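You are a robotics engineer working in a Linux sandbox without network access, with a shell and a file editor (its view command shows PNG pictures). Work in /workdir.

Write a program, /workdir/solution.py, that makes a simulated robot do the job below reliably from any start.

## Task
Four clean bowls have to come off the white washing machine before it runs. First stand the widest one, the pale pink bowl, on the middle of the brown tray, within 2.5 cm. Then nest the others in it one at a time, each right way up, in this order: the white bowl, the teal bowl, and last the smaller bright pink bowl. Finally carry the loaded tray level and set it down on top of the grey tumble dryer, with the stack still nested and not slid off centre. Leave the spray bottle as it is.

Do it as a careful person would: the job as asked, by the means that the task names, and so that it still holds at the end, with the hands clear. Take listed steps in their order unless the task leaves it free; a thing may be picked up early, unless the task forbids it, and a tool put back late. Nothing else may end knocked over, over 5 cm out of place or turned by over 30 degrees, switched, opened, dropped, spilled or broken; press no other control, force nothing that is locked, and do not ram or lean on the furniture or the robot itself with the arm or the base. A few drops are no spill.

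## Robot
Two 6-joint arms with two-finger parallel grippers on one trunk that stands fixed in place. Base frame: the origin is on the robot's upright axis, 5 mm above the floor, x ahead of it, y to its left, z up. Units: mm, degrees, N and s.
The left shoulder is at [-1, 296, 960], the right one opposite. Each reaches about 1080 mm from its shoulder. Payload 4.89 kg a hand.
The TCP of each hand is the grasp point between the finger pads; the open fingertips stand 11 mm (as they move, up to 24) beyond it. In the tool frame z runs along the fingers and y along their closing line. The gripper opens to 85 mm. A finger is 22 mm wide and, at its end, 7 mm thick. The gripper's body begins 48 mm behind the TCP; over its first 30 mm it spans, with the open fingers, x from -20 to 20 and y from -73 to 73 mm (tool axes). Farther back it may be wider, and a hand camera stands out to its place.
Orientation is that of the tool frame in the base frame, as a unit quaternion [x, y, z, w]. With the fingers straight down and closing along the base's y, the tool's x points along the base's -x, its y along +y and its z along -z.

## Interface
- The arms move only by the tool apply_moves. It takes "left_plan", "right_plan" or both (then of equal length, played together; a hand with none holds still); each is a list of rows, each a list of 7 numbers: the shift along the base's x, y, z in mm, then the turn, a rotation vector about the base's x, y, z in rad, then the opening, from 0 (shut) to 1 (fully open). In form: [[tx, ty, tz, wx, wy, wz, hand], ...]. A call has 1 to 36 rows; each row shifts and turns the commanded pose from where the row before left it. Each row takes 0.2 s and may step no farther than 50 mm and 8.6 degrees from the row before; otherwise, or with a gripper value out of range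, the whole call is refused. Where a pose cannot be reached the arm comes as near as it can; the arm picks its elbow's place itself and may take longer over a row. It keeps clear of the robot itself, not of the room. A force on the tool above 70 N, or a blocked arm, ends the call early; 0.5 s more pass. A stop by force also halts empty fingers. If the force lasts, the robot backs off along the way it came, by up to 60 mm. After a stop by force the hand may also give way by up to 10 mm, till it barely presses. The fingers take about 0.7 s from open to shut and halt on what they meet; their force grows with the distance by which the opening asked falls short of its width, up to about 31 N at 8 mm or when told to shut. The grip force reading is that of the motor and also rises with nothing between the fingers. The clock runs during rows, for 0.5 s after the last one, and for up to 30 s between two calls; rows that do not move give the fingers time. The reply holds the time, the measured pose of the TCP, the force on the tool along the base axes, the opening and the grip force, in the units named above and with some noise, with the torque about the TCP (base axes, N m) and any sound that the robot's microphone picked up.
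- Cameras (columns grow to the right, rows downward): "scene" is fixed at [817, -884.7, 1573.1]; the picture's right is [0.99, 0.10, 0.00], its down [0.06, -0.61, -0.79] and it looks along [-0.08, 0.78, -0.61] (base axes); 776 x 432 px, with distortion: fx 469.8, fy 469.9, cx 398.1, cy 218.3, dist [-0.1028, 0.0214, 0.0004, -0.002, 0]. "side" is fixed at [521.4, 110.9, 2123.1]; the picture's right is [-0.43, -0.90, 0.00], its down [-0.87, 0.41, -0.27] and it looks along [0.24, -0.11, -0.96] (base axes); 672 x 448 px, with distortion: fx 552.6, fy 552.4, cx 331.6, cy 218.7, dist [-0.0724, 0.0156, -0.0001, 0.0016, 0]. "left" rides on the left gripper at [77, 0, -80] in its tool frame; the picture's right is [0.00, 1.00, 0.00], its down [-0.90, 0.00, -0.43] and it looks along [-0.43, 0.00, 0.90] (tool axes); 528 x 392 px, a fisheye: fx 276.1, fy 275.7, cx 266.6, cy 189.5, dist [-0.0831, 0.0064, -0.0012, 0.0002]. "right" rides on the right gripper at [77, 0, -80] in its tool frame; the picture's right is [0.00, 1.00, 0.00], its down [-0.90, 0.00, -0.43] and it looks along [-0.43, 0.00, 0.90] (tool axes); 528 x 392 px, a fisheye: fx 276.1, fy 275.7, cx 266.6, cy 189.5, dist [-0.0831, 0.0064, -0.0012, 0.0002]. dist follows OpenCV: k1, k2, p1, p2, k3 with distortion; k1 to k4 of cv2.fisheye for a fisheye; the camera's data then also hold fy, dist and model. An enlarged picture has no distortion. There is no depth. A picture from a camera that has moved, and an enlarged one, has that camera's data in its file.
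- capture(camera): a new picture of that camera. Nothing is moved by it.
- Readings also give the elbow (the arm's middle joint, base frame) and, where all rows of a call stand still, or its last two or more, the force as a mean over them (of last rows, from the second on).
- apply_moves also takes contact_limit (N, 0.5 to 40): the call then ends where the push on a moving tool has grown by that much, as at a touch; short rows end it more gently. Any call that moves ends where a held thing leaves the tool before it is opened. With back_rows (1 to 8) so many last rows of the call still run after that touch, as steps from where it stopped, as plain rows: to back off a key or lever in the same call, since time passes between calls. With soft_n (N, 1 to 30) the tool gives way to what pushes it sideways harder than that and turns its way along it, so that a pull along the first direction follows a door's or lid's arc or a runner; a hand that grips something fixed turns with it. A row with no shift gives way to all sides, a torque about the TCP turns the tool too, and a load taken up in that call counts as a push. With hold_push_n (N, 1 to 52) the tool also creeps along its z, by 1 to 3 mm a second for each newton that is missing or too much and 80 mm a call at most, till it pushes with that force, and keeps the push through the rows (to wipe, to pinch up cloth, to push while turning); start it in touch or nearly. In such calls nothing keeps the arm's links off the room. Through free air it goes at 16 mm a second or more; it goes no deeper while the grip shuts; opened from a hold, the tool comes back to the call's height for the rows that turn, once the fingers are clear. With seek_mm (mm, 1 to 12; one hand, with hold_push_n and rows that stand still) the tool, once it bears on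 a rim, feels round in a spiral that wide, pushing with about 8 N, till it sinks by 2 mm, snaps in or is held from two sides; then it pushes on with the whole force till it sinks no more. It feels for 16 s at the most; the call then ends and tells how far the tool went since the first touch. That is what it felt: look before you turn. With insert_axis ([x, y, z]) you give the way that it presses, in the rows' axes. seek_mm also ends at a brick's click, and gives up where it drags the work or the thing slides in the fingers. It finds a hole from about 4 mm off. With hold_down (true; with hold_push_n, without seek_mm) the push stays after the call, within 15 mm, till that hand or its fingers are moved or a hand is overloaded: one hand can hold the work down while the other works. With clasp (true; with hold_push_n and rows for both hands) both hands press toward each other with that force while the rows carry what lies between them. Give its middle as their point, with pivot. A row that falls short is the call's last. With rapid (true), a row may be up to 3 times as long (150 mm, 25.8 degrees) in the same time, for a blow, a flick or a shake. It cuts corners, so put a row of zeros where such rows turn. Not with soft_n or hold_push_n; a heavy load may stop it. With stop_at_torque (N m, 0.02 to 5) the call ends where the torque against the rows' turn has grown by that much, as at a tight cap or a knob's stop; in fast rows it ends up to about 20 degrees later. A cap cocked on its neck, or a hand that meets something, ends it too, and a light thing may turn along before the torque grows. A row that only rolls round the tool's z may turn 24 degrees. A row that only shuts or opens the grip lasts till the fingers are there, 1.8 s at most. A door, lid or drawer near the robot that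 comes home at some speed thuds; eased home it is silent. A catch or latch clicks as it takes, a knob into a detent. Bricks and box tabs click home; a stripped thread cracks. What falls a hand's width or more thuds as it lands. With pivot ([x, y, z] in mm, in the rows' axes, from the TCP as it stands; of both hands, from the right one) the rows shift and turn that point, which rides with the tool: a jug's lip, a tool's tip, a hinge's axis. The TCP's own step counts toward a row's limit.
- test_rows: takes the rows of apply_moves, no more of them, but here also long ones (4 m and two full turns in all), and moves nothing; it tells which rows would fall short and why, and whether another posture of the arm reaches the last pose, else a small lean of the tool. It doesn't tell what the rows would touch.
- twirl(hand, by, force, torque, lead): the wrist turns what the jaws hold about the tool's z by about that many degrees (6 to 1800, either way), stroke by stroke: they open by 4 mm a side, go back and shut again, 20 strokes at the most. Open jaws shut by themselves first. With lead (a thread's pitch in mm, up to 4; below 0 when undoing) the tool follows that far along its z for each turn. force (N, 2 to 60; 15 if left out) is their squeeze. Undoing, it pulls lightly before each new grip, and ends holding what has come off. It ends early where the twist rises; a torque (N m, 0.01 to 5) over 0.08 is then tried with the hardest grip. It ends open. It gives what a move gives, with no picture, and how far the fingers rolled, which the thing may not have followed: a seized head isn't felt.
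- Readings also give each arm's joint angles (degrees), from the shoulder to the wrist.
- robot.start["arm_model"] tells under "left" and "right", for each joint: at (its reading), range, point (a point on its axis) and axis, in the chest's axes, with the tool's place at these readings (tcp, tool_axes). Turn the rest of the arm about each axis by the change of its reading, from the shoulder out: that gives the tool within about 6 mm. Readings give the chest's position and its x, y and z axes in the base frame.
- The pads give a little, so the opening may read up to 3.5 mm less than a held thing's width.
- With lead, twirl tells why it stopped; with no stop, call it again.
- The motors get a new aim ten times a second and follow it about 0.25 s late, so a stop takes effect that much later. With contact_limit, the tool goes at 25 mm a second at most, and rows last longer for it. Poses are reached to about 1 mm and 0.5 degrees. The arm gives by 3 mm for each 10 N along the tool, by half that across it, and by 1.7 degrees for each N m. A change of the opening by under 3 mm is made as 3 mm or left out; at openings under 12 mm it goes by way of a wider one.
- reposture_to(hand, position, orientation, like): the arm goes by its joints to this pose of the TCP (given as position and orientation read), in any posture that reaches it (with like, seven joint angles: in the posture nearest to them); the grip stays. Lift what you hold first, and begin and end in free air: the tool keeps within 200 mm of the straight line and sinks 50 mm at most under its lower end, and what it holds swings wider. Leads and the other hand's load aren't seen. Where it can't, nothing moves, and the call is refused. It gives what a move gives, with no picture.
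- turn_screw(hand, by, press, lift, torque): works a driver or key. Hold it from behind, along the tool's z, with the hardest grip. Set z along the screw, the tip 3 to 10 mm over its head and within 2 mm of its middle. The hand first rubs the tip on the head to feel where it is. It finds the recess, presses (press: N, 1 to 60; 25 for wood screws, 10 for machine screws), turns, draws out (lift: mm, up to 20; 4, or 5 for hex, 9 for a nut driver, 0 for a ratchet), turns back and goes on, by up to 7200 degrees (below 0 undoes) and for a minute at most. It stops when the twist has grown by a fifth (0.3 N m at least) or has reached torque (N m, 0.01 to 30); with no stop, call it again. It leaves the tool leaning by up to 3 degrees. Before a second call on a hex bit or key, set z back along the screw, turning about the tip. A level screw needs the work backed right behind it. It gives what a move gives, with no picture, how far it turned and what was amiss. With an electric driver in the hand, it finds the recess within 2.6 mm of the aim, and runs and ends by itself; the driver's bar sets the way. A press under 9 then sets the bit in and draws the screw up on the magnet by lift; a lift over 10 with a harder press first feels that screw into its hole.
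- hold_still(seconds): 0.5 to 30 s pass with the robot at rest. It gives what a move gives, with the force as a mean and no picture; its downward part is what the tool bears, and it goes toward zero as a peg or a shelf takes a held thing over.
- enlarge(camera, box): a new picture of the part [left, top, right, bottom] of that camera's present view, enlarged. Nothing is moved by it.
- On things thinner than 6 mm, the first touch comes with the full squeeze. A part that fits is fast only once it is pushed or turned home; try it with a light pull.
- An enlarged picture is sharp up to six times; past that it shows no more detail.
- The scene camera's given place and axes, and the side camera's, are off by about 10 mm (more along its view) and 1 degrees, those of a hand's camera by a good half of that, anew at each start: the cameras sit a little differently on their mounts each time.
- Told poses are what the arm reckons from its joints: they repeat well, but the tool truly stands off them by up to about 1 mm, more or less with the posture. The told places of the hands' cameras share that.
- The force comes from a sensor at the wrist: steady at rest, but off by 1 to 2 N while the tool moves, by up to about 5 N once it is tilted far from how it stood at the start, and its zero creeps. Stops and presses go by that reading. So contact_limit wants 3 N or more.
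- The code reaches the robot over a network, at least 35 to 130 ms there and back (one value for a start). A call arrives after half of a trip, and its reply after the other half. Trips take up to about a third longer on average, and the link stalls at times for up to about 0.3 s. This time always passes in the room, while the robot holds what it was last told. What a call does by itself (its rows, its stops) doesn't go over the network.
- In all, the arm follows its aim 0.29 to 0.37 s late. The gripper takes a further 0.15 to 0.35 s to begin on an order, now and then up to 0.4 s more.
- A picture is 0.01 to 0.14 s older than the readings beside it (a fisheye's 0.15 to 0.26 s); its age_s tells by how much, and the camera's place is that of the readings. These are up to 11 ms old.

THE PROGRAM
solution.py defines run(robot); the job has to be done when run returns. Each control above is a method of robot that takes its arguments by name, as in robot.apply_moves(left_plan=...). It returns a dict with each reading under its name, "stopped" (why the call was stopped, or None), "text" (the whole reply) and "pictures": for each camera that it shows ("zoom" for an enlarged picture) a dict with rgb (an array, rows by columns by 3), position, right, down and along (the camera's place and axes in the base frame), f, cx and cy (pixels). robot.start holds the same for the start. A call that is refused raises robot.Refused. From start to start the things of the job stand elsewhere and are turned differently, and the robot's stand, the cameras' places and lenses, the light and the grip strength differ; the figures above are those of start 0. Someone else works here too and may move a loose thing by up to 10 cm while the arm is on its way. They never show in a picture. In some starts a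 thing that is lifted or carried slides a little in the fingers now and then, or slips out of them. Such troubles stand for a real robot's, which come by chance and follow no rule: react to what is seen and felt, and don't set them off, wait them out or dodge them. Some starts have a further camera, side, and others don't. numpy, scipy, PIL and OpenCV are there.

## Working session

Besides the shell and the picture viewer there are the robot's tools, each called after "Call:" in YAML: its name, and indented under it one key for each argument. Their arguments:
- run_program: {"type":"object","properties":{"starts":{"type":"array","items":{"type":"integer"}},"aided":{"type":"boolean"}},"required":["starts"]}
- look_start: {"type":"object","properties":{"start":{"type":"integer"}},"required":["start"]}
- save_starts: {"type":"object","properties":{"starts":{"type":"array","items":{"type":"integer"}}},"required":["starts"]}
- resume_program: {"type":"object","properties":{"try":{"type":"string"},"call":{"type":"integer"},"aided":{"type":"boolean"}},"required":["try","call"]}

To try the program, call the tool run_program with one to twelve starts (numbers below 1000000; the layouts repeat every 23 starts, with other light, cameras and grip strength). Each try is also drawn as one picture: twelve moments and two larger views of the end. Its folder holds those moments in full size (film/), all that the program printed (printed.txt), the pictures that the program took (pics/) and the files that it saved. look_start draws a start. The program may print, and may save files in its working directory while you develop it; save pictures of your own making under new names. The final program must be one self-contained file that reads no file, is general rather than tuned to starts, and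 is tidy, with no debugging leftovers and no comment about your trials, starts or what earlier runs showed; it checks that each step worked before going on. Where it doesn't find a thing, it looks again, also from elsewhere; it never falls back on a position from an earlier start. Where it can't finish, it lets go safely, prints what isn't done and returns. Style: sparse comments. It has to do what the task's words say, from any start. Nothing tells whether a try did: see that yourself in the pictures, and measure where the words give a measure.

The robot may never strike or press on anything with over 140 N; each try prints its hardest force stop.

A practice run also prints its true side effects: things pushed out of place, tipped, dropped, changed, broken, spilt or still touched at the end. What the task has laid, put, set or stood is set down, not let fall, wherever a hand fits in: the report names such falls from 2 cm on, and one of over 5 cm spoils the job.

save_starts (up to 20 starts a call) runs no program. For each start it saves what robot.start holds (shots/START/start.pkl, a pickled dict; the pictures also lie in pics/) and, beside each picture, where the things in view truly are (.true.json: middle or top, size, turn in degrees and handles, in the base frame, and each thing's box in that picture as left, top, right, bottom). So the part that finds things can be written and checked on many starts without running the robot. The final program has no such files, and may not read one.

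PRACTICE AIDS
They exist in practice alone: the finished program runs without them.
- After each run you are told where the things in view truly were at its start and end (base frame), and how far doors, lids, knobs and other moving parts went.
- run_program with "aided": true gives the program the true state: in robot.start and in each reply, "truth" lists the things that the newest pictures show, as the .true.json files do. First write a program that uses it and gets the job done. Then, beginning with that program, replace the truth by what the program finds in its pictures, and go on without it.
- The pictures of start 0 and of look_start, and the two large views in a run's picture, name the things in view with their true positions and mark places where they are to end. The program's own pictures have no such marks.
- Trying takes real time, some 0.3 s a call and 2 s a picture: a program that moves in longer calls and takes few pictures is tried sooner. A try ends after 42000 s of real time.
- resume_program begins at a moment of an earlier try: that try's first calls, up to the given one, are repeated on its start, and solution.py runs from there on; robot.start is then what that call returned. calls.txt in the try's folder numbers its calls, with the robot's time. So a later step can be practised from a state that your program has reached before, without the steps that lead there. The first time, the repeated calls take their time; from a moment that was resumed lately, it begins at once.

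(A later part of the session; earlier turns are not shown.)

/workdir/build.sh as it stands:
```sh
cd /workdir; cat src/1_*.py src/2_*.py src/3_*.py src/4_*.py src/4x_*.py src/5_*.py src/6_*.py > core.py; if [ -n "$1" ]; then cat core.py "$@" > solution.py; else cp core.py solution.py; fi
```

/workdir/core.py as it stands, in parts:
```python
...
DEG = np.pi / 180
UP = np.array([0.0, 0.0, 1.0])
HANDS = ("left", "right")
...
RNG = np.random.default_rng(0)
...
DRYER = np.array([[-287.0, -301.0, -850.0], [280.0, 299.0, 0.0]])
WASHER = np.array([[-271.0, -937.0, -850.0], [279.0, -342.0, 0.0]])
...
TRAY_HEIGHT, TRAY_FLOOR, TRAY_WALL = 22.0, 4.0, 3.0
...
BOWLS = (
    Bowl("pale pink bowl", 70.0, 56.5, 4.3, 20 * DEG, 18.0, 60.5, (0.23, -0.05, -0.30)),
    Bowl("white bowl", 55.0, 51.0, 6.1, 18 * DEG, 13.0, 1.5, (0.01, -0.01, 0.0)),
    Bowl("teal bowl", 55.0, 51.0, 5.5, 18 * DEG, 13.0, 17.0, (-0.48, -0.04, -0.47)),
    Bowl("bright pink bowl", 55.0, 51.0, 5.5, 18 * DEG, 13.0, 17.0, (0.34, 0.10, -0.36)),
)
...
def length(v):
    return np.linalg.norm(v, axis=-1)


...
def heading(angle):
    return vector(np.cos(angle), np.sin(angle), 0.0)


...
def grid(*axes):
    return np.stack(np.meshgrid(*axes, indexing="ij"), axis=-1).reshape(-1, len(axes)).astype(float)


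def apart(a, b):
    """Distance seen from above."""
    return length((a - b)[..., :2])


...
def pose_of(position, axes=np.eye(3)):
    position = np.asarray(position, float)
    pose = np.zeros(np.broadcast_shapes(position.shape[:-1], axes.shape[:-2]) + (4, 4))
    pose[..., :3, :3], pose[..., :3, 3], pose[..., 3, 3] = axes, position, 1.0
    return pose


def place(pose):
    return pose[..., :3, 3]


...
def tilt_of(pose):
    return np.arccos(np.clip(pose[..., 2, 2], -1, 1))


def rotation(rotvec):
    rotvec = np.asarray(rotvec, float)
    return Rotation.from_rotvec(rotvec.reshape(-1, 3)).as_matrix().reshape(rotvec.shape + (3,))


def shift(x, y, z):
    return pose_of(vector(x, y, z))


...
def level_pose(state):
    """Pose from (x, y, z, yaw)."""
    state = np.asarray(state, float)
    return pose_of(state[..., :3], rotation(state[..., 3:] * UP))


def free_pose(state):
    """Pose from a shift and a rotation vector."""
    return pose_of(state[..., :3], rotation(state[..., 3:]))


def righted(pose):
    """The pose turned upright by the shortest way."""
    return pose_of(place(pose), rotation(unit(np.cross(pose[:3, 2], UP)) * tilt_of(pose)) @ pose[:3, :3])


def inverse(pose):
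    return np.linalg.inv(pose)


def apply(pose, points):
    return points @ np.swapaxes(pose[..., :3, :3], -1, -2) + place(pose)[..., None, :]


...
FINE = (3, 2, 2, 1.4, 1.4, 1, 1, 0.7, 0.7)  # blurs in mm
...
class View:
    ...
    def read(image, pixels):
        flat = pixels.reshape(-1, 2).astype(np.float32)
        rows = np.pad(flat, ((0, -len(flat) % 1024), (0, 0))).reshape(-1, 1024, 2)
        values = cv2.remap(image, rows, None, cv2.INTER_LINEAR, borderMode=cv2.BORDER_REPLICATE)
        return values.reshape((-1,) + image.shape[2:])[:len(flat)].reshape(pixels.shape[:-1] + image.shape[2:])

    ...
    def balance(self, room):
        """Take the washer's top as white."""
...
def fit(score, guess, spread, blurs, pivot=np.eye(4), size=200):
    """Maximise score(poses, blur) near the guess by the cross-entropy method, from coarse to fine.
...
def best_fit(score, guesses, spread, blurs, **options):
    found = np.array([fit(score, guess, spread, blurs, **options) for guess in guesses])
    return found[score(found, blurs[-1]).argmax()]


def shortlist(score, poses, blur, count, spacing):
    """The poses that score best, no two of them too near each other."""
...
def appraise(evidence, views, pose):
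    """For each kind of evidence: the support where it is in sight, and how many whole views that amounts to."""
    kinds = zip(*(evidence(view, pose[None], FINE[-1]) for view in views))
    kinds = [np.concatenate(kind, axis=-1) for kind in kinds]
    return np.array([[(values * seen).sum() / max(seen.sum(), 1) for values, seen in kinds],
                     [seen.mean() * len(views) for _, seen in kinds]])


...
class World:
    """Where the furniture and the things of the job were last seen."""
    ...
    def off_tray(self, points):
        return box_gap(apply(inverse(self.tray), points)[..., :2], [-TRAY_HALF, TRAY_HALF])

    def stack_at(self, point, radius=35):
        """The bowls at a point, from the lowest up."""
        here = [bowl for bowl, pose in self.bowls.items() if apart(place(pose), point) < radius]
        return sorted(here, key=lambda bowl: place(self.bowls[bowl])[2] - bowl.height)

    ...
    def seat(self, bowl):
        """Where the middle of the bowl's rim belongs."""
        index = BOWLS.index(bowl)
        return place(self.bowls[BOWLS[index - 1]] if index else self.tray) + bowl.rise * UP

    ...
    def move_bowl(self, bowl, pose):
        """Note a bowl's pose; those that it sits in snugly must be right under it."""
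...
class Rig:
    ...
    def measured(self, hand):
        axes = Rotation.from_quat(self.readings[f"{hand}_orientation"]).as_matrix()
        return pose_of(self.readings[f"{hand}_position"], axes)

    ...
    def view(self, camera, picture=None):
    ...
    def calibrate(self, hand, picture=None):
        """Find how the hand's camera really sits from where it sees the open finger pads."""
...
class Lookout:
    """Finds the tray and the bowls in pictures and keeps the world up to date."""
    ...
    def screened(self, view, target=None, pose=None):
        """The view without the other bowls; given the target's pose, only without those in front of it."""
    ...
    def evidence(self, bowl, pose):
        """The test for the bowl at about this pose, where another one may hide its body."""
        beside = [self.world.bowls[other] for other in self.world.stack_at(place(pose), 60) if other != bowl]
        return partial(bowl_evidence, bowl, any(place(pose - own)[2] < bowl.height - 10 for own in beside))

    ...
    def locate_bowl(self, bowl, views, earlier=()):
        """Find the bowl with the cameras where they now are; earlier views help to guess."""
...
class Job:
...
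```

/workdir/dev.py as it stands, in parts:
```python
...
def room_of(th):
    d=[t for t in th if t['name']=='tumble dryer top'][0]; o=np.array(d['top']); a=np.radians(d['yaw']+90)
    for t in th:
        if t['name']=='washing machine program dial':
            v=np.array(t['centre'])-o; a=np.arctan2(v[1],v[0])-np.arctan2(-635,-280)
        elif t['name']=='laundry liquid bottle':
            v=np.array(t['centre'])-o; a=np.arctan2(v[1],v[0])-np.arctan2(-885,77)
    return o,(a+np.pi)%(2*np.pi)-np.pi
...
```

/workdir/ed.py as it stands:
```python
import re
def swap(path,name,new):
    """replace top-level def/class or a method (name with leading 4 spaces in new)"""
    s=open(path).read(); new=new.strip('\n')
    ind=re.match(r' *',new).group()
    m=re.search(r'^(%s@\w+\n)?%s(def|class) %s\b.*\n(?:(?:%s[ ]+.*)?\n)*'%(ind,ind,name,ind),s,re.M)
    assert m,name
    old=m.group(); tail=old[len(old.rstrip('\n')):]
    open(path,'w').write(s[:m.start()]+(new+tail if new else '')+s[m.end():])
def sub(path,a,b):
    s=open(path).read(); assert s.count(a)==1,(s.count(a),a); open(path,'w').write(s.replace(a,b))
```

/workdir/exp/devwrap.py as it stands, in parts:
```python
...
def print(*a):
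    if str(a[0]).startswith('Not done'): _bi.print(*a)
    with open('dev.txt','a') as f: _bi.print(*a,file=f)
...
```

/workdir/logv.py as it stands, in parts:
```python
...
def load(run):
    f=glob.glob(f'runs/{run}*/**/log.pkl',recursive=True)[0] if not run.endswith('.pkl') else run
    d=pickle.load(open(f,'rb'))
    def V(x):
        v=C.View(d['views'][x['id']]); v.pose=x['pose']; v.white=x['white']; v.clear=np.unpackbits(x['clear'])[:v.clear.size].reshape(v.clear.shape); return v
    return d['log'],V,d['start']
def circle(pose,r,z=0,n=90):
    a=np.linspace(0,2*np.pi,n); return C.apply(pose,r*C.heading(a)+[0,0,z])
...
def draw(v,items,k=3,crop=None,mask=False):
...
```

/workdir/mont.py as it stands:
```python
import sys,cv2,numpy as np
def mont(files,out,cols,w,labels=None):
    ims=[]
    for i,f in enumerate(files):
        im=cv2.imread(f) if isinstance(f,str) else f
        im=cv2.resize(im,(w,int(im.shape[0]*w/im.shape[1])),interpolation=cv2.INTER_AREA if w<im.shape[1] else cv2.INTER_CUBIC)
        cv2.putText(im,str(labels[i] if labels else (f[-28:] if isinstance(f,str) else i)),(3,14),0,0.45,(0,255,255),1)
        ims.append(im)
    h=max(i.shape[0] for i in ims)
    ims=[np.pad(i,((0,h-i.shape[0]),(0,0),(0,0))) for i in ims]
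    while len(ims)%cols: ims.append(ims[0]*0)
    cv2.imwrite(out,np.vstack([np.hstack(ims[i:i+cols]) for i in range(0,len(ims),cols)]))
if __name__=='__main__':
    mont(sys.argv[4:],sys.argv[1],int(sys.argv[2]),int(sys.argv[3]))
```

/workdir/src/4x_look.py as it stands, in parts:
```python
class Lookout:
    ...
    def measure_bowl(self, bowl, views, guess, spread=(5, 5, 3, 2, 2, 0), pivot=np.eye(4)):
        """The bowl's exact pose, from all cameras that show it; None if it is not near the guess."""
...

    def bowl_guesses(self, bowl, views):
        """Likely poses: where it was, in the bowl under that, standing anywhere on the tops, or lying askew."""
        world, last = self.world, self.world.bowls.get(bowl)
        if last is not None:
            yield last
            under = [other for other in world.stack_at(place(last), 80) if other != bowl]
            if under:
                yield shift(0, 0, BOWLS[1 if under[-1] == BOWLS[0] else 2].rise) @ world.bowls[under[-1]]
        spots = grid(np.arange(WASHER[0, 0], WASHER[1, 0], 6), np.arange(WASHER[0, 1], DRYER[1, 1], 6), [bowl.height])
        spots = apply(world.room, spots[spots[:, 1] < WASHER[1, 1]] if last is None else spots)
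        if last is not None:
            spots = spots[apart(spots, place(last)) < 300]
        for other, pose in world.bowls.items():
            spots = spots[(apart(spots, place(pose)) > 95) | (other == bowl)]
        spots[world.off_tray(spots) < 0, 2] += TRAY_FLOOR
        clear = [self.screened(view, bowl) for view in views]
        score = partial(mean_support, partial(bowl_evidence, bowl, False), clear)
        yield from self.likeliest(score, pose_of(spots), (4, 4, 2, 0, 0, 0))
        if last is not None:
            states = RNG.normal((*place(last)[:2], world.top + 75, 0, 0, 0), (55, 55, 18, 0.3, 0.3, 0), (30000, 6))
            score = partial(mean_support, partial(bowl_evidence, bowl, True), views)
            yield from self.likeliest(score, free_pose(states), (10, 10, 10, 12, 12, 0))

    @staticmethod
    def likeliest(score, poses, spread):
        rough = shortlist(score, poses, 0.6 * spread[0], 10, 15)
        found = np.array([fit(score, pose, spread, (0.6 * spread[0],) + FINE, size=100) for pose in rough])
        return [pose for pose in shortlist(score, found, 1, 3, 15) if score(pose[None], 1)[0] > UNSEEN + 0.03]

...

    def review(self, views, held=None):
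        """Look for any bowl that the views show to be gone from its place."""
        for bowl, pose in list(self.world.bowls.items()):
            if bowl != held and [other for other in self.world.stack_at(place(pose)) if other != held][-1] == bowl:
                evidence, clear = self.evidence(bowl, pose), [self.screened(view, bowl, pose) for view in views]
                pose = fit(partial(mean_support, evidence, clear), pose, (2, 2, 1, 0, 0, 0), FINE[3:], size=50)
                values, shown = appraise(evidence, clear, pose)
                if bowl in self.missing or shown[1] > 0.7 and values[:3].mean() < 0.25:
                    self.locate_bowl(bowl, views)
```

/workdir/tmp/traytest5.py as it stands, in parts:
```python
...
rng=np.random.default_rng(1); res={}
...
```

View /workdir/tmp/v.png

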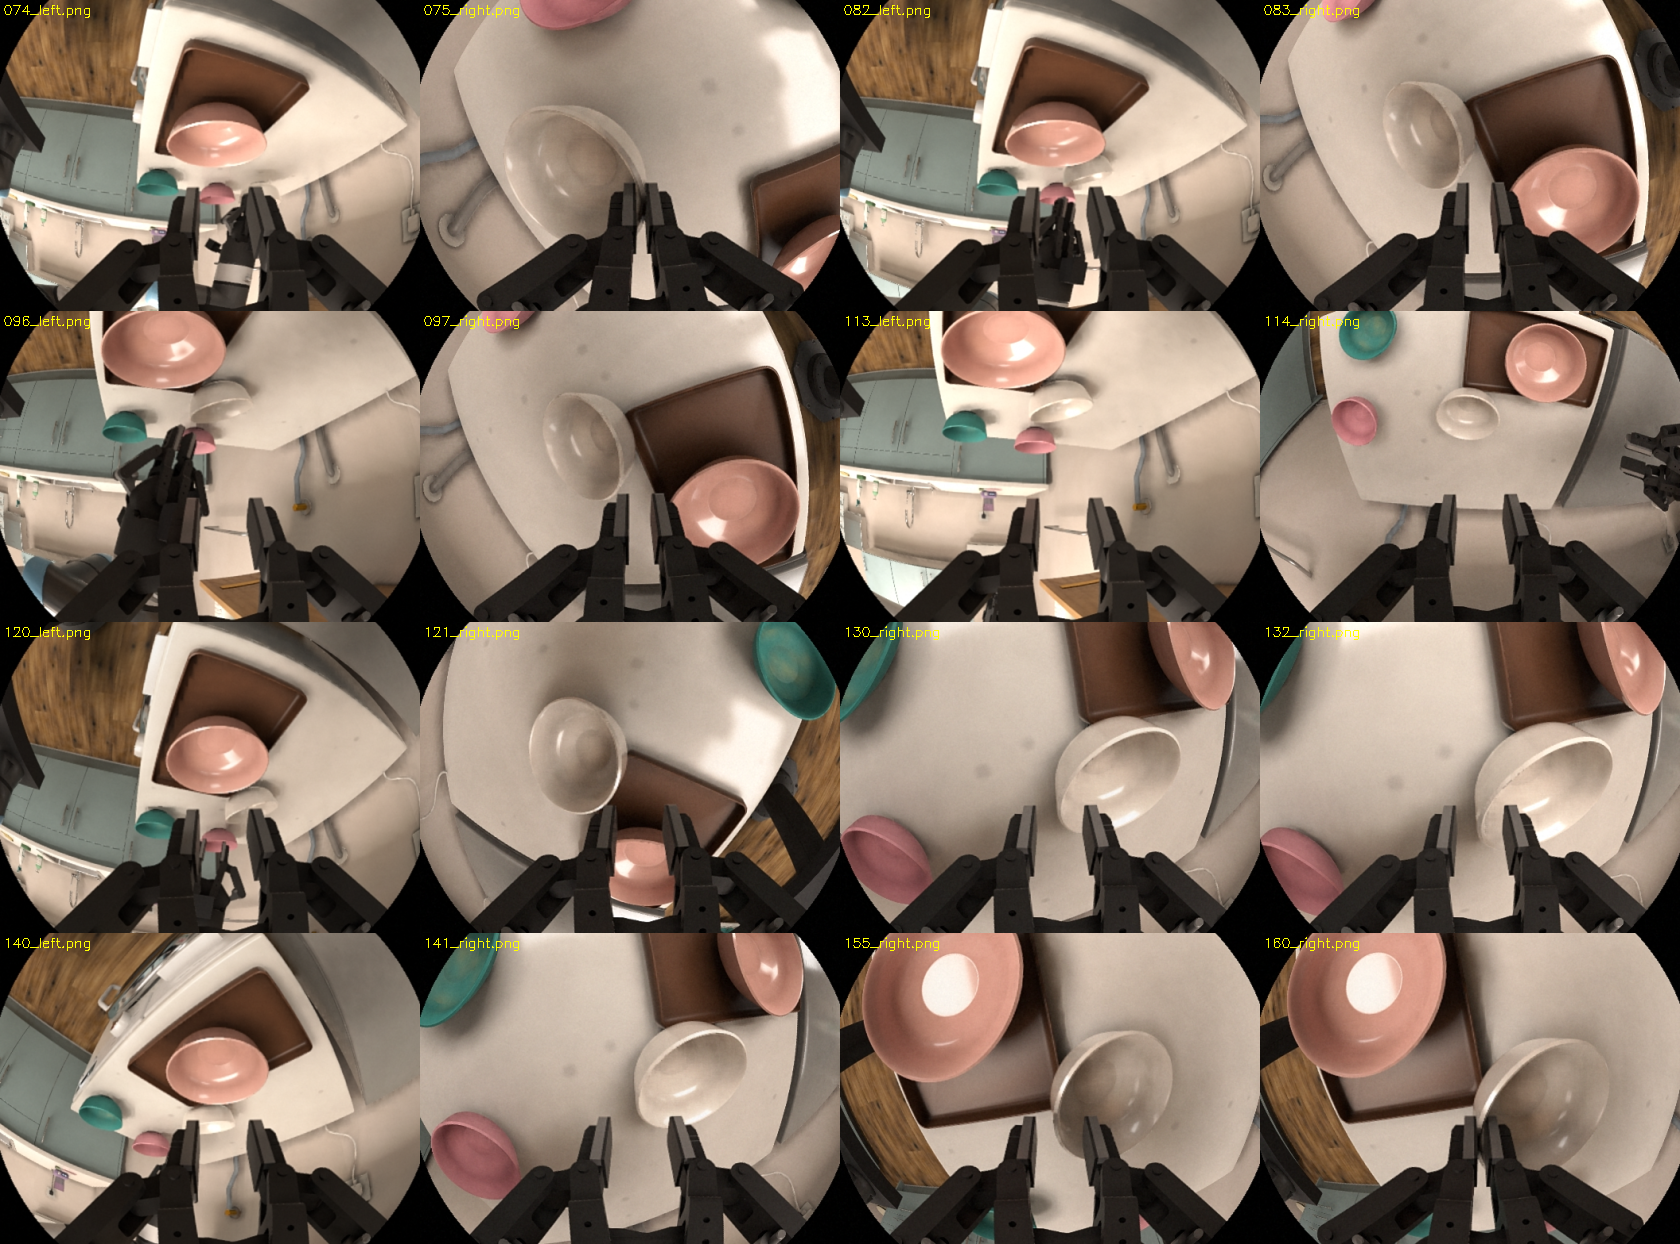

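```bash
cd /workdir && cat runs/024_start1023/pics/083_right.json | tr -d ' \n'; echo; cat runs/024_start1023/pics/084_zoom.json | tr -d ' \n'; echo; python - <<'EOF'
import pickle
st=pickle.load(open('shots/0/start.pkl','rb')); print({k:(v if k!='rgb' else 0) for k,v in st['pictures']['right'].items()})
EOF
sed -n 56,75p runs/024_start1023/calls.txt | tr '\n' ';'
```

```text
{"position":[694.0,-257.2,1072.7],"right":[-0.8262,0.4726,-0.3066],"down":[0.3405,0.8525,0.3964],"along":[0.4487,0.2231,-0.8653],"f":276.1,"cx":266.6,"cy":189.5,"fy":275.7,"dist":[-0.0831,0.0064,-0.0012,0.0002],"model":"fisheye","age_s":0.183}
{"position":[646.5,140.5,1057.3],"right":[0.9651,0.2616,0.0007],"down":[0.1122,-0.4164,0.9022],"along":[0.2363,-0.8708,-0.4313],"f":1321.6,"cx":46.8,"cy":87.4,"age_s":0.257}
{'position': array([ 509.1, -414.7, 1249.3]), 'right': array([-5.e-04,  1.e+00, -1.e-04]), 'down': array([9.034e-01, 4.000e-04, 4.286e-01]), 'along': array([ 4.286e-01,  2.000e-04, -9.034e-01]), 'f': 276.1, 'cx': 266.6, 'cy': 189.5, 'fy': 275.7, 'dist': array([-0.0831,  0.0064, -0.0012,  0.0002]), 'model': 'fisheye', 'age_s': 0.238, 'rgb': 0}
56 88.0 s capture;57 91.0 s apply_moves;58 93.3 s apply_moves;59 95.6 s apply_moves;60 95.6 s capture;61 95.7 s capture;62 98.1 s apply_moves;63 100.2 s apply_moves;64 102.3 s apply_moves;65 104.8 s apply_moves;66 104.8 s capture;67 104.9 s capture;68 105.2 s enlarge;69 107.1 s enlarge;70 107.5 s enlarge;71 107.9 s enlarge;72 108.3 s enlarge;73 108.8 s enlarge;74 111.5 s enlarge;75 111.9 s enlarge;
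```

Call:
save_starts:
  starts: [1023]

```text
shots/1023: start.pkl, pics/000_scene.true.json, pics/000_right.true.json, pics/000_left.true.json, pics/000_side.true.json
```

```bash
cd /workdir && cat > replay.py <<'EOF'
"""rebuild Rig/World/Lookout from an unaided run's pictures (needs shots/START)"""
import json,pickle,cv2,numpy as np,glob
import core as C
from core import *
from dev import load,room_of
np.set_printoptions(precision=2,suppress=True,linewidth=170)
class Fake:
    def __init__(s,folder,start):
        s.folder=folder; s.start,s.th=load(start); s.z=0
    def pic(s,name):
        d=json.load(open(f'{s.folder}/pics/{name}.json')); d['rgb']=cv2.imread(f'{s.folder}/pics/{name}.png')[...,::-1]; return d
    def enlarge(s,camera,box): s.z+=1; return {'pictures':{'zoom':s.pic('%03d_zoom'%s.z)}}
def cam(p): return pose_of(p['position'],Rotation.from_matrix(np.column_stack([p['right'],p['down'],p['along']])).as_matrix())
def setup(folder,start):
    r=Fake(folder,start); j=Job(r); rig=j.rig
    M={h:inverse(rig.measured(h))@cam(r.start['pictures'][h]) for h in HANDS}
    for h in HANDS: rig.calibrate(h,r.pic('000_'+h))
    o,a=room_of(r.th); w=j.world; w.room=level_pose([*o,a])
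    for b,t in zip(BOWLS,[t for t in r.th if 'bowl' in t['name']]): w.bowls[b]=shift(*t['centre'][:2],o[2]+b.height)
    t=[t for t in r.th if 'tray' in t['name']][0]; w.tray=level_pose([*t['centre'][:2],o[2],t['yaw']*DEG])
    rig.enlarged=lambda v,p:v
    def look(*names,width=28):
        pics={n.split('_')[1]:r.pic(n) for n in names}
        for h,p in pics.items():
            T=rig.aim[h]=cam(p)@inverse(M[h]); rig.readings.update({h+'_position':place(T),h+'_orientation':Rotation.from_matrix(T[:3,:3]).as_quat(),h+'_width':width})
        vs=[rig.view(h,p) for h,p in pics.items()]
        for v in vs: v.balance(w.room)
        return vs
    return j,look
EOF
cat > tmp/r1.py <<'EOF'
import sys,time; sys.path.insert(0,'.')
from replay import *
j,look=setup('runs/024_start1023',1023); w=j.world; e=j.eyes; b=BOWLS[1]
w.bowls[BOWLS[0]]=pose_of(w.seat(BOWLS[0]))
sets=[('082_left','083_right'),('096_left','097_right'),('113_left','114_right'),('120_left','121_right'),('129_left','130_right'),('132_right',),('140_left','141_right'),('151_left','152_right'),('155_right',)]
V=[look(*s) for s in sets]
allv=[e.screened(v,b) for vs in (V[2],V[3],V[6]) for v in vs]
score=partial(mean_support,partial(bowl_evidence,b,False),allv)
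st=RNG.normal((830,-230,w.top+55,0,0,0),(30,30,8,.3,.3,0),(20000,6))
true=best_fit(score,shortlist(score,free_pose(st),6,8,8),(10,10,10,12,12,0),(6,4)+FINE)
print('true',place(true)-[0,0,w.top],tilt_of(true)/DEG,true[:3,2],w.off_tray(place(true)[None]))
pickle.dump((true,V,w),open('tmp/lean.pkl','wb'))
for s,vs in zip(sets,V):
    print(s,[appraise(e.evidence(b,true),[e.screened(v,b,true)],true).ravel()[[0,1,2,3,5]] for v in vs])
    for k in range(2):
        w.bowls[b]=shift(*place(true)[:2]+[10,10],w.top+85); t=time.time(); ok=e.locate_bowl(b,vs)
        print('   ',ok,place(w.bowls[b]-true),tilt_of(w.bowls[b])/DEG,'%.1fs'%(time.time()-t))
EOF
python tmp/r1.py
```

```text
true [ 826.01 -251.02   54.74] 15.01680582781923 [ 0.25 -0.07  0.97] [34.62]
('082_left', '083_right') [array([0., 0., 0., 0., 0.]), array([0.43, 0.29, 0.31, 0.72, 0.91])]
    True [152.51 -96.85  -9.57] 5.984828029481339 2.9s
    True [131.5   46.21  27.74] 14.451989941673776 7.0s
('096_left', '097_right') [array([0.32, 0.26, 0.29, 0.81, 1.  ]), array([0.38, 0.27, 0.27, 0.73, 0.91])]
    False [10.   10.   30.26] 0.0 8.0s
    False [10.   10.   30.26] 0.0 7.8s
('113_left', '114_right') [array([0.45, 0.44, 0.54, 0.74, 1.  ]), array([0.55, 0.53, 0.63, 0.9 , 1.  ])]
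    True [ -1.54  -0.45 -11.81] 8.537736462515939e-07 2.4s
    True [ -1.53  -0.5  -11.8 ] 1.4787793334710982e-06 2.4s
('120_left', '121_right') [array([0.35, 0.27, 0.41, 0.92, 0.82]), array([0.61, 0.62, 0.66, 0.71, 0.98])]
    True [-0.43  1.38 -4.25] 12.035285884556417 6.6s
    True [-0.2   1.57 -4.65] 12.179696128422133 2.6s
('129_left', '130_right') [array([0.46, 0.53, 0.55, 0.61, 0.54]), array([0.6 , 0.54, 0.63, 0.83, 0.84])]
    True [148.49 129.72  -1.77] 1.4787793334710982e-06 2.2s
    True [149.05 130.    -1.89] 0.0 2.2s
('132_right',) [array([0.55, 0.42, 0.58, 0.84, 0.79])]
    True [131.38 127.25  -4.86] 0.0 1.3s
    True [14.36 17.37 35.1 ] 4.008034541019462 0.3s
('140_left', '141_right') [array([0.43, 0.54, 0.56, 0.56, 0.54]), array([0.62, 0.59, 0.62, 0.82, 0.89])]
    True [164.29 118.91  -5.56] 0.0 2.2s
    True [163.99 118.75  -5.46] 0.0 2.2s
('151_left', '152_right') [array([0., 0., 0., 0., 0.]), array([0.57, 0.56, 0.62, 0.66, 0.86])]
    True [ 4.74  4.79 29.75] 0.0 0.4s
    True [ 4.77  4.78 29.7 ] 0.0 0.3s
('155_right',) [array([0.63, 0.6 , 0.52, 0.62, 0.8 ])]
    True [149.92 -97.32  20.56] 17.61064160208465 3.5s
    True [ 145.78 -166.3     2.21] 4.535410716113545 1.3s
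```

```bash
cd /workdir && cat > tmp/r2.py <<'EOF'
import sys,time; sys.path.insert(0,'.')
from replay import *
import logv
from mont import mont
true,V,w=pickle.load(open('tmp/lean.pkl','rb')); b=BOWLS[1]
class R: enlarged=staticmethod(lambda v,p:v)
e=Lookout(R,w); ims=[];lab=[]
for i in (0,2,4,5,7,8):
    vs=V[i]; w.bowls[b]=shift(*place(true)[:2]+[10,10],w.top+85); ok=e.locate_bowl(b,vs); p=w.bowls[b]
    for v in vs:
        sv=e.screened(v,b,p); a=appraise(e.evidence(b,p),[sv],p)
        print(i,ok,place(p-true),a.ravel()[[0,1,2,3,5]])
        if a[1,1]>0.3: ims.append(logv.draw(sv,[(logv.circle(p,55),(255,0,0))],2,80,True)); lab.append(f'{i} {a[0]}')
mont(ims,'tmp/v.png',4,330,lab)
EOF
python tmp/r2.py; python - <<'EOF'
import glob,pickle,numpy as np
q={}
for f in glob.glob('/workdir/runs/01[78]*/log.pkl')+glob.glob('/workdir/runs/023*/log.pkl'):
    best={}
    for e in pickle.load(open(f,'rb'))['log']:
        if e['what']!='tray' and e['tag']!='gone?' and 'see_held' not in e['tag'] and np.linalg.norm(e['err'])<8: best[e['what'],e['tag'],e['n']//3]=max(best.get((e['what'],e['tag'],e['n']//3),0),e['values'][:3].mean())
    for k,v in best.items(): q.setdefault(k[0],[]).append(v)
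for k,v in q.items(): print(k,len(v),np.percentile(v,[0,2,10,25,50]).round(2))
EOF
```

```text
0 True [154.96 -91.88  -8.67] [0.3  0.32 0.31 0.83 0.88]
0 True [154.96 -91.88  -8.67] [0.   0.   0.   0.97 1.  ]
2 True [ -1.57  -0.43 -11.74] [0.2  0.24 0.23 0.81 1.  ]
2 True [ -1.57  -0.43 -11.74] [0.31 0.38 0.51 0.93 1.  ]
4 True [149.49 130.23  -2.04] [0.2  0.2  0.18 0.98 1.  ]
4 True [149.49 130.23  -2.04] [0.29 0.32 0.24 0.89 1.  ]
5 True [128.93 125.82  -4.13] [0.29 0.31 0.28 0.89 0.98]
7 True [ 4.8   4.81 29.77] [0. 0. 0. 0. 0.]
7 True [ 4.8   4.81 29.77] [0.19 0.32 0.1  0.77 0.79]
8 False [10.   10.   30.26] [0.09 0.12 0.08 0.78 0.75]
teal bowl 88 [0.76 0.77 0.83 0.85 0.87]
bright pink bowl 150 [0.7  0.73 0.77 0.79 0.82]
pale pink bowl 87 [0.52 0.56 0.62 0.65 0.69]
white bowl 88 [0.26 0.4  0.45 0.53 0.68]
```

View /workdir/tmp/v.png

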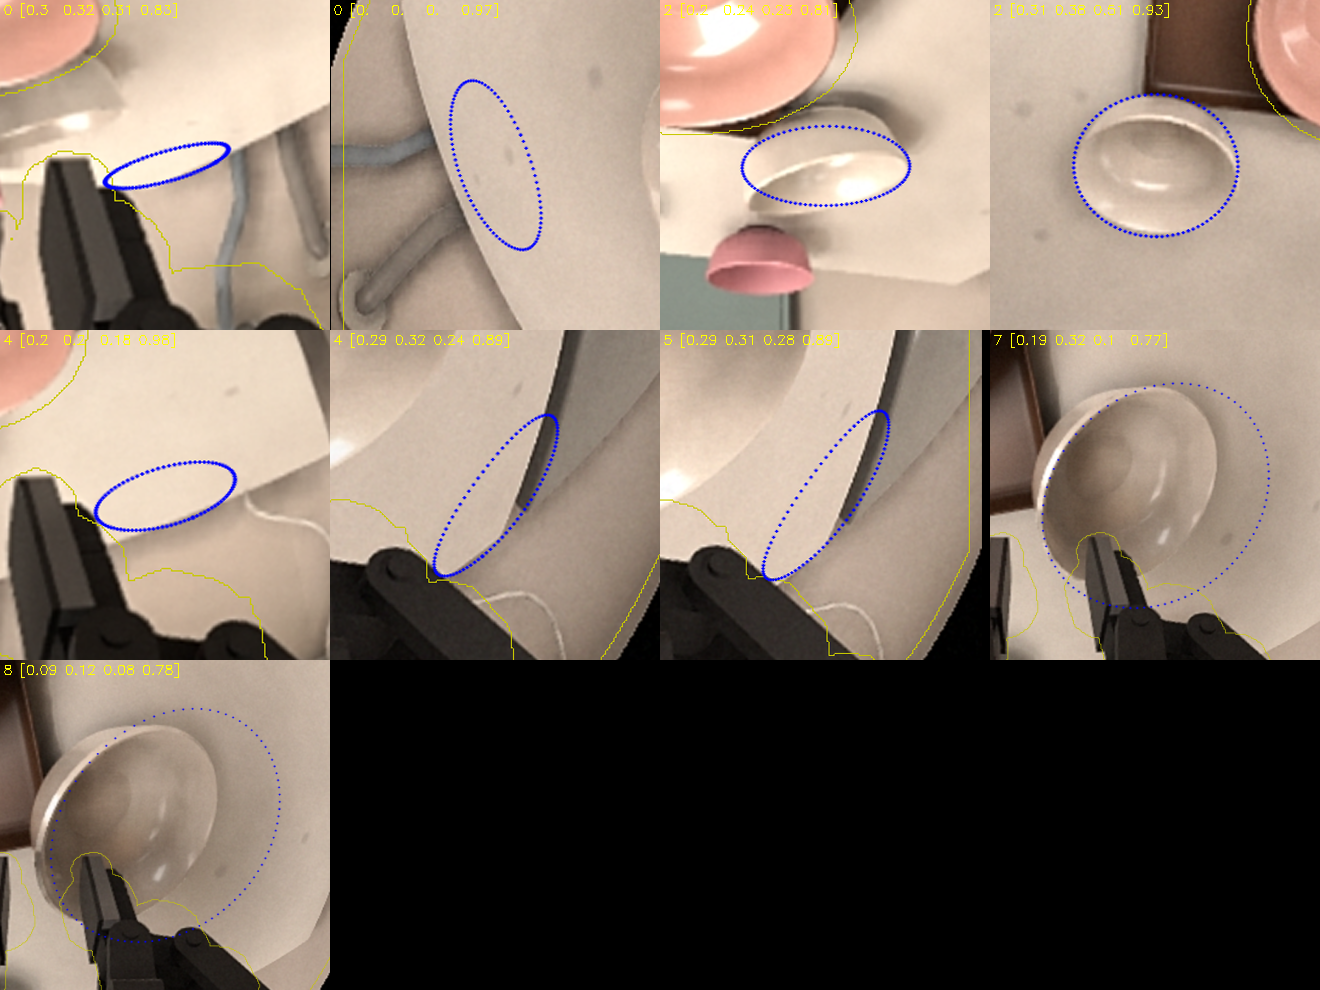

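```bash
cd /workdir && cp -r src old/src_e && cat > tmp/bowltest.py <<'EOF'
import sys,glob,time,importlib.util,pickle,numpy as np
sys.path.insert(0,'.')
if len(sys.argv)>2:
    sp=importlib.util.spec_from_file_location('core',sys.argv[2]); m=importlib.util.module_from_spec(sp); sys.modules['core']=m; sp.loader.exec_module(m)
import core as C, logv
from core import *
part=int(sys.argv[1]); rng=np.random.default_rng(1); res={}
class R:
    n=0
    @staticmethod
    def enlarged(v,p): R.n+=1; return v
def trial(kind,tag,w,b,views,true,last):
    w.bowls[b]=last; t=time.time(); R.n=0; ok=Lookout(R,w).locate_bowl(b,views)
    err=length(place(w.bowls[b]-true)); res.setdefault(kind,[]).append((ok and err<=9,ok and err>9,not ok,time.time()-t,R.n))
    if ok and err>9: print(kind,tag,b.name,place(w.bowls[b]-true),'%.0f'%(tilt_of(w.bowls[b])/DEG),flush=True)
true,V,w0=pickle.load(open('tmp/lean.pkl','rb'))
for i,vs in enumerate(V):
    w=copy(w0); w.bowls=dict(w0.bowls); trial('lean',i,w,BOWLS[1],vs,true,shift(*place(true)[:2]+rng.normal(0,15,2)+part*5,w.top+85))
for f in sorted(glob.glob('runs/01[78]*/log.pkl')+glob.glob('runs/023*/log.pkl'))[part::2]:
    log,V,_=logv.load(f); seen=set(); masks={}
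    for e in log:
        for k in e['views']: masks[k['id']]=masks.get(k['id'],0)|k['clear']
    for i,e in enumerate(log):
        if e['what']!='tray' or e['n'] in seen or e['tag'] not in('pick','seek'): continue
        seen.add(e['n'])
        nxt=[x for x in log[i:] if x['what']!='tray' and x['tag']==e['tag']][:1]
        if not nxt or nxt[0]['n']>e['n']+4: continue
        b=logv.BY[nxt[0]['what']]
        if b!=BOWLS[1] and rng.random()>0.1: continue
        views=[V({**k,'clear':masks[k['id']]}) for k in e['views']]
        th=e['truth']; r=th['room']; z=e['pose'][2,3]
        for kind in (('same','moved','fallen') if e['tag']=='pick' else ('seated','dropped in')):
            w=World(level_pose([*r['top'][:2],z,(r['yaw']+90)*DEG])); w.tray=e['true'].copy()
            for k,o in enumerate(BOWLS): w.bowls[o]=pose_of(np.add(th[k]['centre'],[0,0,o.height/2]))
            true=w.bowls[b]
            d={'moved':rng.uniform(40,100)*heading(rng.uniform(0,7)),'fallen':[*rng.normal(0,15,2),34],'dropped in':[*rng.normal(0,10,2),45]}.get(kind,rng.normal(0,2,3))
            trial(kind,(f[5:-8],e['n']),w,b,views,true,pose_of(d)@true)
for k,r in res.items(): print(k,'right/wrong/missed',np.sum(r,axis=0)[:3],'s, zooms',np.mean(r,axis=0)[3:])
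EOF
export OMP_NUM_THREADS=1 OPENBLAS_NUM_THREADS=1; (python tmp/bowltest.py 0 > tmp/t0.txt 2>&1 & python tmp/bowltest.py 1 > tmp/t1.txt 2>&1; wait); cat tmp/t0.txt tmp/t1.txt | grep -v "^lean [0-9]" | cut -c1-150
```

```text
dropped in ('018_start107', 81) white bowl [ 3.32 17.77 49.02] 6
moved ('018_start111', 53) white bowl [-120.11  -15.47    6.08] 0
dropped in ('018_start111', 79) white bowl [-9.25  8.63 50.41] 7
moved ('023_start42', 54) white bowl [-128.57    3.08    5.77] 0
lean right/wrong/missed [0. 8. 1.] s, zooms [4.01 4.78]
same right/wrong/missed [16.  0.  0.] s, zooms [0.51 0.5 ]
moved right/wrong/missed [14.  2.  0.] s, zooms [2.33 1.75]
fallen right/wrong/missed [16.  0.  0.] s, zooms [2.19 1.  ]
seated right/wrong/missed [18.  0.  2.] s, zooms [0.64 0.  ]
dropped in right/wrong/missed [16.  2.  2.] s, zooms [1.06 0.25]
moved ('017_start9', 55) white bowl [-33.13  67.97  -0.05] 0
moved ('018_start106', 108) white bowl [-42.8   74.62  -5.63] 0
fallen ('018_start108', 54) white bowl [11.01 -8.94 29.73] 8
moved ('023_start51', 55) white bowl [ 55.44  14.29 -13.25] 11
lean right/wrong/missed [0. 7. 2.] s, zooms [3.7  4.78]
same right/wrong/missed [16.  0.  0.] s, zooms [0.51 0.5 ]
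moved right/wrong/missed [13.  3.  0.] s, zooms [1.94 1.62]
fallen right/wrong/missed [15.  1.  0.] s, zooms [2.08 0.94]
seated right/wrong/missed [17.  0.  2.] s, zooms [0.66 0.  ]
dropped in right/wrong/missed [17.  0.  2.] s, zooms [1.26 0.32]
```

```bash
cd /workdir && python - <<'EOF'
from ed import *
p='src/4x_look.py'
swap(p,'bowl_guesses','''
    def bowl_guesses(self, bowl, views):
        """Likely poses: where it was, in the bowl under that, standing anywhere on the tops, or lying askew."""
        world, last = self.world, self.world.bowls.get(bowl)
        if last is not None:
            yield last
            under = [other for other in world.stack_at(place(last), 80) if other != bowl]
            if under:
                yield shift(0, 0, BOWLS[1 if under[-1] == BOWLS[0] else 2].rise) @ world.bowls[under[-1]]
        spots = grid(np.arange(WASHER[0, 0], WASHER[1, 0], 6), np.arange(WASHER[0, 1], DRYER[1, 1], 6), [bowl.height])
        spots = apply(world.room, spots[spots[:, 1] < WASHER[1, 1]] if last is None else spots)
        if last is not None:
            spots = spots[apart(spots, place(last)) < 300]
        for other, pose in world.bowls.items():
            spots = spots[(apart(spots, place(pose)) > 95) | (other == bowl)]
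        spots[world.off_tray(spots) < 0, 2] += TRAY_FLOOR
        clear = [self.screened(view, bowl) for view in views]
        score = partial(mean_support, partial(bowl_evidence, bowl, False), clear)
        yield from self.likeliest(score, pose_of(spots), (4, 4, 2, 0, 0, 0))
        if last is not None:
            near = spots[np.argsort(apart(spots, place(last)))[:500]]
            tilts = np.outer((12, 24), heading(np.arange(0, 360, 30) * DEG)).reshape(-1, 3) * DEG
            leaning = pose_of(near[:, None] + 3 * UP, rotation(tilts)).reshape(-1, 4, 4)
            yield from self.likeliest(score, leaning, (6, 6, 4, 6, 6, 0))
            states = RNG.normal((*place(last)[:2], world.top + 80, 0, 0, 0), (45, 45, 16, 0.3, 0.3, 0), (30000, 6))
            score = partial(mean_support, partial(bowl_evidence, bowl, True), views)
            yield from self.likeliest(score, free_pose(states), (10, 10, 10, 12, 12, 0))
''')
swap(p,'locate_bowl','''
    def clarity(self, bowl, views, pose):
        """How clearly the views together show the bowl's edges at this pose, and how many have it in sight."""
        evidence, clear = self.evidence(bowl, pose), [self.screened(view, bowl, pose) for view in views]
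        pose = fit(partial(mean_support, evidence, clear), pose, (2, 2, 1, 0, 0, 0), FINE[3:], size=50)
        values, shown = appraise(evidence, clear, pose)
        return values[:3].mean(), shown[1]

    def locate_bowl(self, bowl, views, earlier=()):
        """Find the bowl with the cameras where they now are; earlier views help to guess."""
        best, least = None, 0.0 if bowl in self.world.bowls else 0.3
        for guess in self.bowl_guesses(bowl, [*views, *earlier]):
            pose = self.measure_bowl(bowl, views, guess)
            clarity = 0.0 if pose is None else self.clarity(bowl, views, pose)[0]
            if clarity > least:
                best, least = pose, clarity + 0.04
            least = max(least, 0.33)
            if least > 0.52:
                break
        if best is None:
            self.missing.add(bowl)
        else:
            self.world.move_bowl(bowl, righted(best) if tilt_of(best) < 4 * DEG else best)
            self.missing.discard(bowl)
        return best is not None
''')
swap(p,'review','''
    def review(self, views, held=None):
        """Look for any bowl that the views show to be gone from its place."""
        for bowl, pose in list(self.world.bowls.items()):
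            if bowl != held and [other for other in self.world.stack_at(place(pose)) if other != held][-1] == bowl:
                clarity, shown = self.clarity(bowl, views, pose)
                if bowl in self.missing or shown > 0.7 and clarity < 0.25:
                    self.locate_bowl(bowl, views)
''')
s=open('tmp/bowltest.py').read()
s=s.replace("def trial(","""CL=[];STAT={}
_cl=Lookout.clarity
def cl(s,b,v,p): r=_cl(s,b,v,p); CL.append((p,*r)); return r
Lookout.clarity=cl
def trial(""").replace("w.bowls[b]=last; t=","CL.clear(); w.bowls[b]=last; t=").replace("    if ok and err>9: print(kind,tag,b.name,place(w.bowls[b]-true),'%.0f'%(tilt_of(w.bowls[b])/DEG),flush=True)",
"""    for p,c,s in CL: STAT.setdefault((b.name,length(place(p-true))<9),[]).append(c)
    if not ok or err>9: print(kind,tag,b.name[:5],ok,' '.join('%.0f:%.2f'%(length(place(p-true)),c) for p,c,s in CL),flush=True)""")
s+="for k,v in sorted(STAT.items()): print(k[0],int(k[1]),len(v),np.percentile(v,[0,10,50,90,100]))\n"
open('tmp/bowltest.py','w').write(s)
EOF
sh build.sh; export OMP_NUM_THREADS=1 OPENBLAS_NUM_THREADS=1; (python tmp/bowltest.py 0 > tmp/t0.txt 2>&1 & python tmp/bowltest.py 1 > tmp/t1.txt 2>&1; wait); cat tmp/t0.txt tmp/t1.txt | cut -c1-150
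```

```text
lean 0 white False 180:0.15
seated ('017_start19', 151) brigh False 
dropped in ('017_start19', 151) brigh False 
seated ('023_start176', 166) brigh False 
dropped in ('023_start176', 166) brigh False 
lean right/wrong/missed [8. 0. 1.] s, zooms [6.17 7.44]
same right/wrong/missed [16.  0.  0.] s, zooms [4.95 4.5 ]
moved right/wrong/missed [16.  0.  0.] s, zooms [6.02 5.44]
fallen right/wrong/missed [16.  0.  0.] s, zooms [5.21 3.88]
seated right/wrong/missed [18.  0.  2.] s, zooms [0.83 0.  ]
dropped in right/wrong/missed [18.  0.  2.] s, zooms [1.26 0.25]
bright pink bowl 1 9 [0.74 0.74 0.86 0.87 0.87]
teal bowl 1 5 [0.58 0.58 0.59 0.88 0.88]
white bowl 0 91 [0.12 0.18 0.24 0.32 0.39]
white bowl 1 113 [0.31 0.37 0.48 0.81 0.87]
lean 0 white False 180:0.15 171:0.32 137:0.30
seated ('017_start21', 159) brigh False 
dropped in ('017_start21', 159) brigh False 
seated ('018_start110', 160) brigh False 
dropped in ('018_start110', 160) brigh False 
lean right/wrong/missed [8. 0. 1.] s, zooms [6.35 7.67]
same right/wrong/missed [16.  0.  0.] s, zooms [5.52 6.  ]
moved right/wrong/missed [16.  0.  0.] s, zooms [6.26 6.38]
fallen right/wrong/missed [16.  0.  0.] s, zooms [6.29 6.  ]
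seated right/wrong/missed [17.  0.  2.] s, zooms [0.85 0.  ]
dropped in right/wrong/missed [17.  0.  2.] s, zooms [1.42 0.32]
pale pink bowl 1 7 [0.54 0.55 0.71 0.78 0.79]
teal bowl 1 5 [0.79 0.79 0.79 0.87 0.87]
white bowl 0 114 [0.12 0.18 0.26 0.34 0.43]
white bowl 1 111 [0.22 0.42 0.47 0.82 0.84]
```

```bash
cd /workdir && python - <<'EOF'
from ed import *
p='src/4x_look.py'
swap(p,'locate_bowl','''
    def locate_bowl(self, bowl, views, earlier=()):
        """Find the bowl with the cameras where they now are; earlier views help to guess."""
        last, best, credit = self.world.bowls.get(bowl), None, 0.3
        for guess in self.bowl_guesses(bowl, [*views, *earlier]):
            pose = self.measure_bowl(bowl, views, guess)
            rating = 0 if pose is None else self.clarity(bowl, views, pose)[0] + 0.1 * (guess is last)
            if rating > credit:
                best, credit = pose, rating
            if credit > 0.46:
                break
        if best is None:
            self.missing.add(bowl)
            return False
        self.world.move_bowl(bowl, righted(best) if tilt_of(best) < 4 * DEG else best)
        self.missing.discard(bowl)
        return True
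''')
s=open('tmp/bowltest.py').read()
s=s.replace("    for i,e in enumerate(log):\n","""    e=log[0]; th=e['truth']; r=th['room']; w=World(level_pose([*r['top'],(r['yaw']+90)*DEG])); w.tray=e['true'].copy()
    for k,o in enumerate(BOWLS): w.bowls[o]=pose_of(np.add(th[k]['centre'],[0,0,o.height/2]))
    vs=[V(k) for k in e['views']]; trial('survey',f[5:-8],w,BOWLS[1],vs[-2:],w.bowls[BOWLS[1]],None,vs[:-3])
    for i,e in enumerate(log):
""").replace("true,last):","true,last,earlier=()):").replace("w.bowls[b]=last; t=","w.bowls[b]=last\n    if last is None: del w.bowls[b]\n    t=").replace("locate_bowl(b,views)","locate_bowl(b,views,earlier)").replace("err=length(place(w.bowls[b]-true))","err=length(place(w.bowls.get(b,true)-true))").replace("if not ok or err>9: print","if (not ok or err>9) and b==BOWLS[1] or ok and err>9: print")
open('tmp/bowltest.py','w').write(s)
EOF
sh build.sh; export OMP_NUM_THREADS=1 OPENBLAS_NUM_THREADS=1; (python tmp/bowltest.py 0 > tmp/t0.txt 2>&1 & python tmp/bowltest.py 1 > tmp/t1.txt 2>&1; wait); cat tmp/t0.txt tmp/t1.txt | cut -c1-150
```

```text
lean 0 white False 180:0.15
lean 5 white True 42:0.37
survey 017_start15 white True 13:0.53
fallen ('017_start8', 56) white True 1:0.38 183:0.20 90:0.24 1:0.38 41:0.18 1:0.38 103:0.38
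lean right/wrong/missed [7. 1. 1.] s, zooms [6.08 7.22]
survey right/wrong/missed [12.  1.  0.] s, zooms [4.29 2.54]
same right/wrong/missed [16.  0.  0.] s, zooms [1.38 1.12]
moved right/wrong/missed [16.  0.  0.] s, zooms [6.01 5.06]
fallen right/wrong/missed [15.  1.  0.] s, zooms [5.76 4.06]
seated right/wrong/missed [18.  0.  2.] s, zooms [0.91 0.  ]
dropped in right/wrong/missed [18.  0.  2.] s, zooms [1.38 0.25]
bright pink bowl 1 9 [0.74 0.74 0.86 0.87 0.87]
teal bowl 1 5 [0.58 0.58 0.59 0.88 0.88]
white bowl 0 68 [0.12 0.18 0.24 0.31 0.53]
white bowl 1 105 [0.34 0.37 0.49 0.81 0.86]
lean 0 white True 180:0.15 171:0.32 137:0.30
survey 018_start92 white True 11:0.35
survey 023_start293 white True 10:0.46
lean right/wrong/missed [8. 1. 0.] s, zooms [6.47 7.67]
survey right/wrong/missed [11.  2.  0.] s, zooms [4.92 4.15]
same right/wrong/missed [16.  0.  0.] s, zooms [0.59 0.5 ]
moved right/wrong/missed [16.  0.  0.] s, zooms [5.04 4.56]
fallen right/wrong/missed [16.  0.  0.] s, zooms [4.9  3.75]
seated right/wrong/missed [17.  0.  2.] s, zooms [0.93 0.  ]
dropped in right/wrong/missed [17.  0.  2.] s, zooms [1.58 0.37]
pale pink bowl 1 7 [0.54 0.54 0.71 0.78 0.78]
teal bowl 1 5 [0.78 0.79 0.79 0.84 0.87]
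white bowl 0 46 [0.15 0.18 0.26 0.34 0.46]
white bowl 1 99 [0.22 0.41 0.52 0.82 0.84]
```

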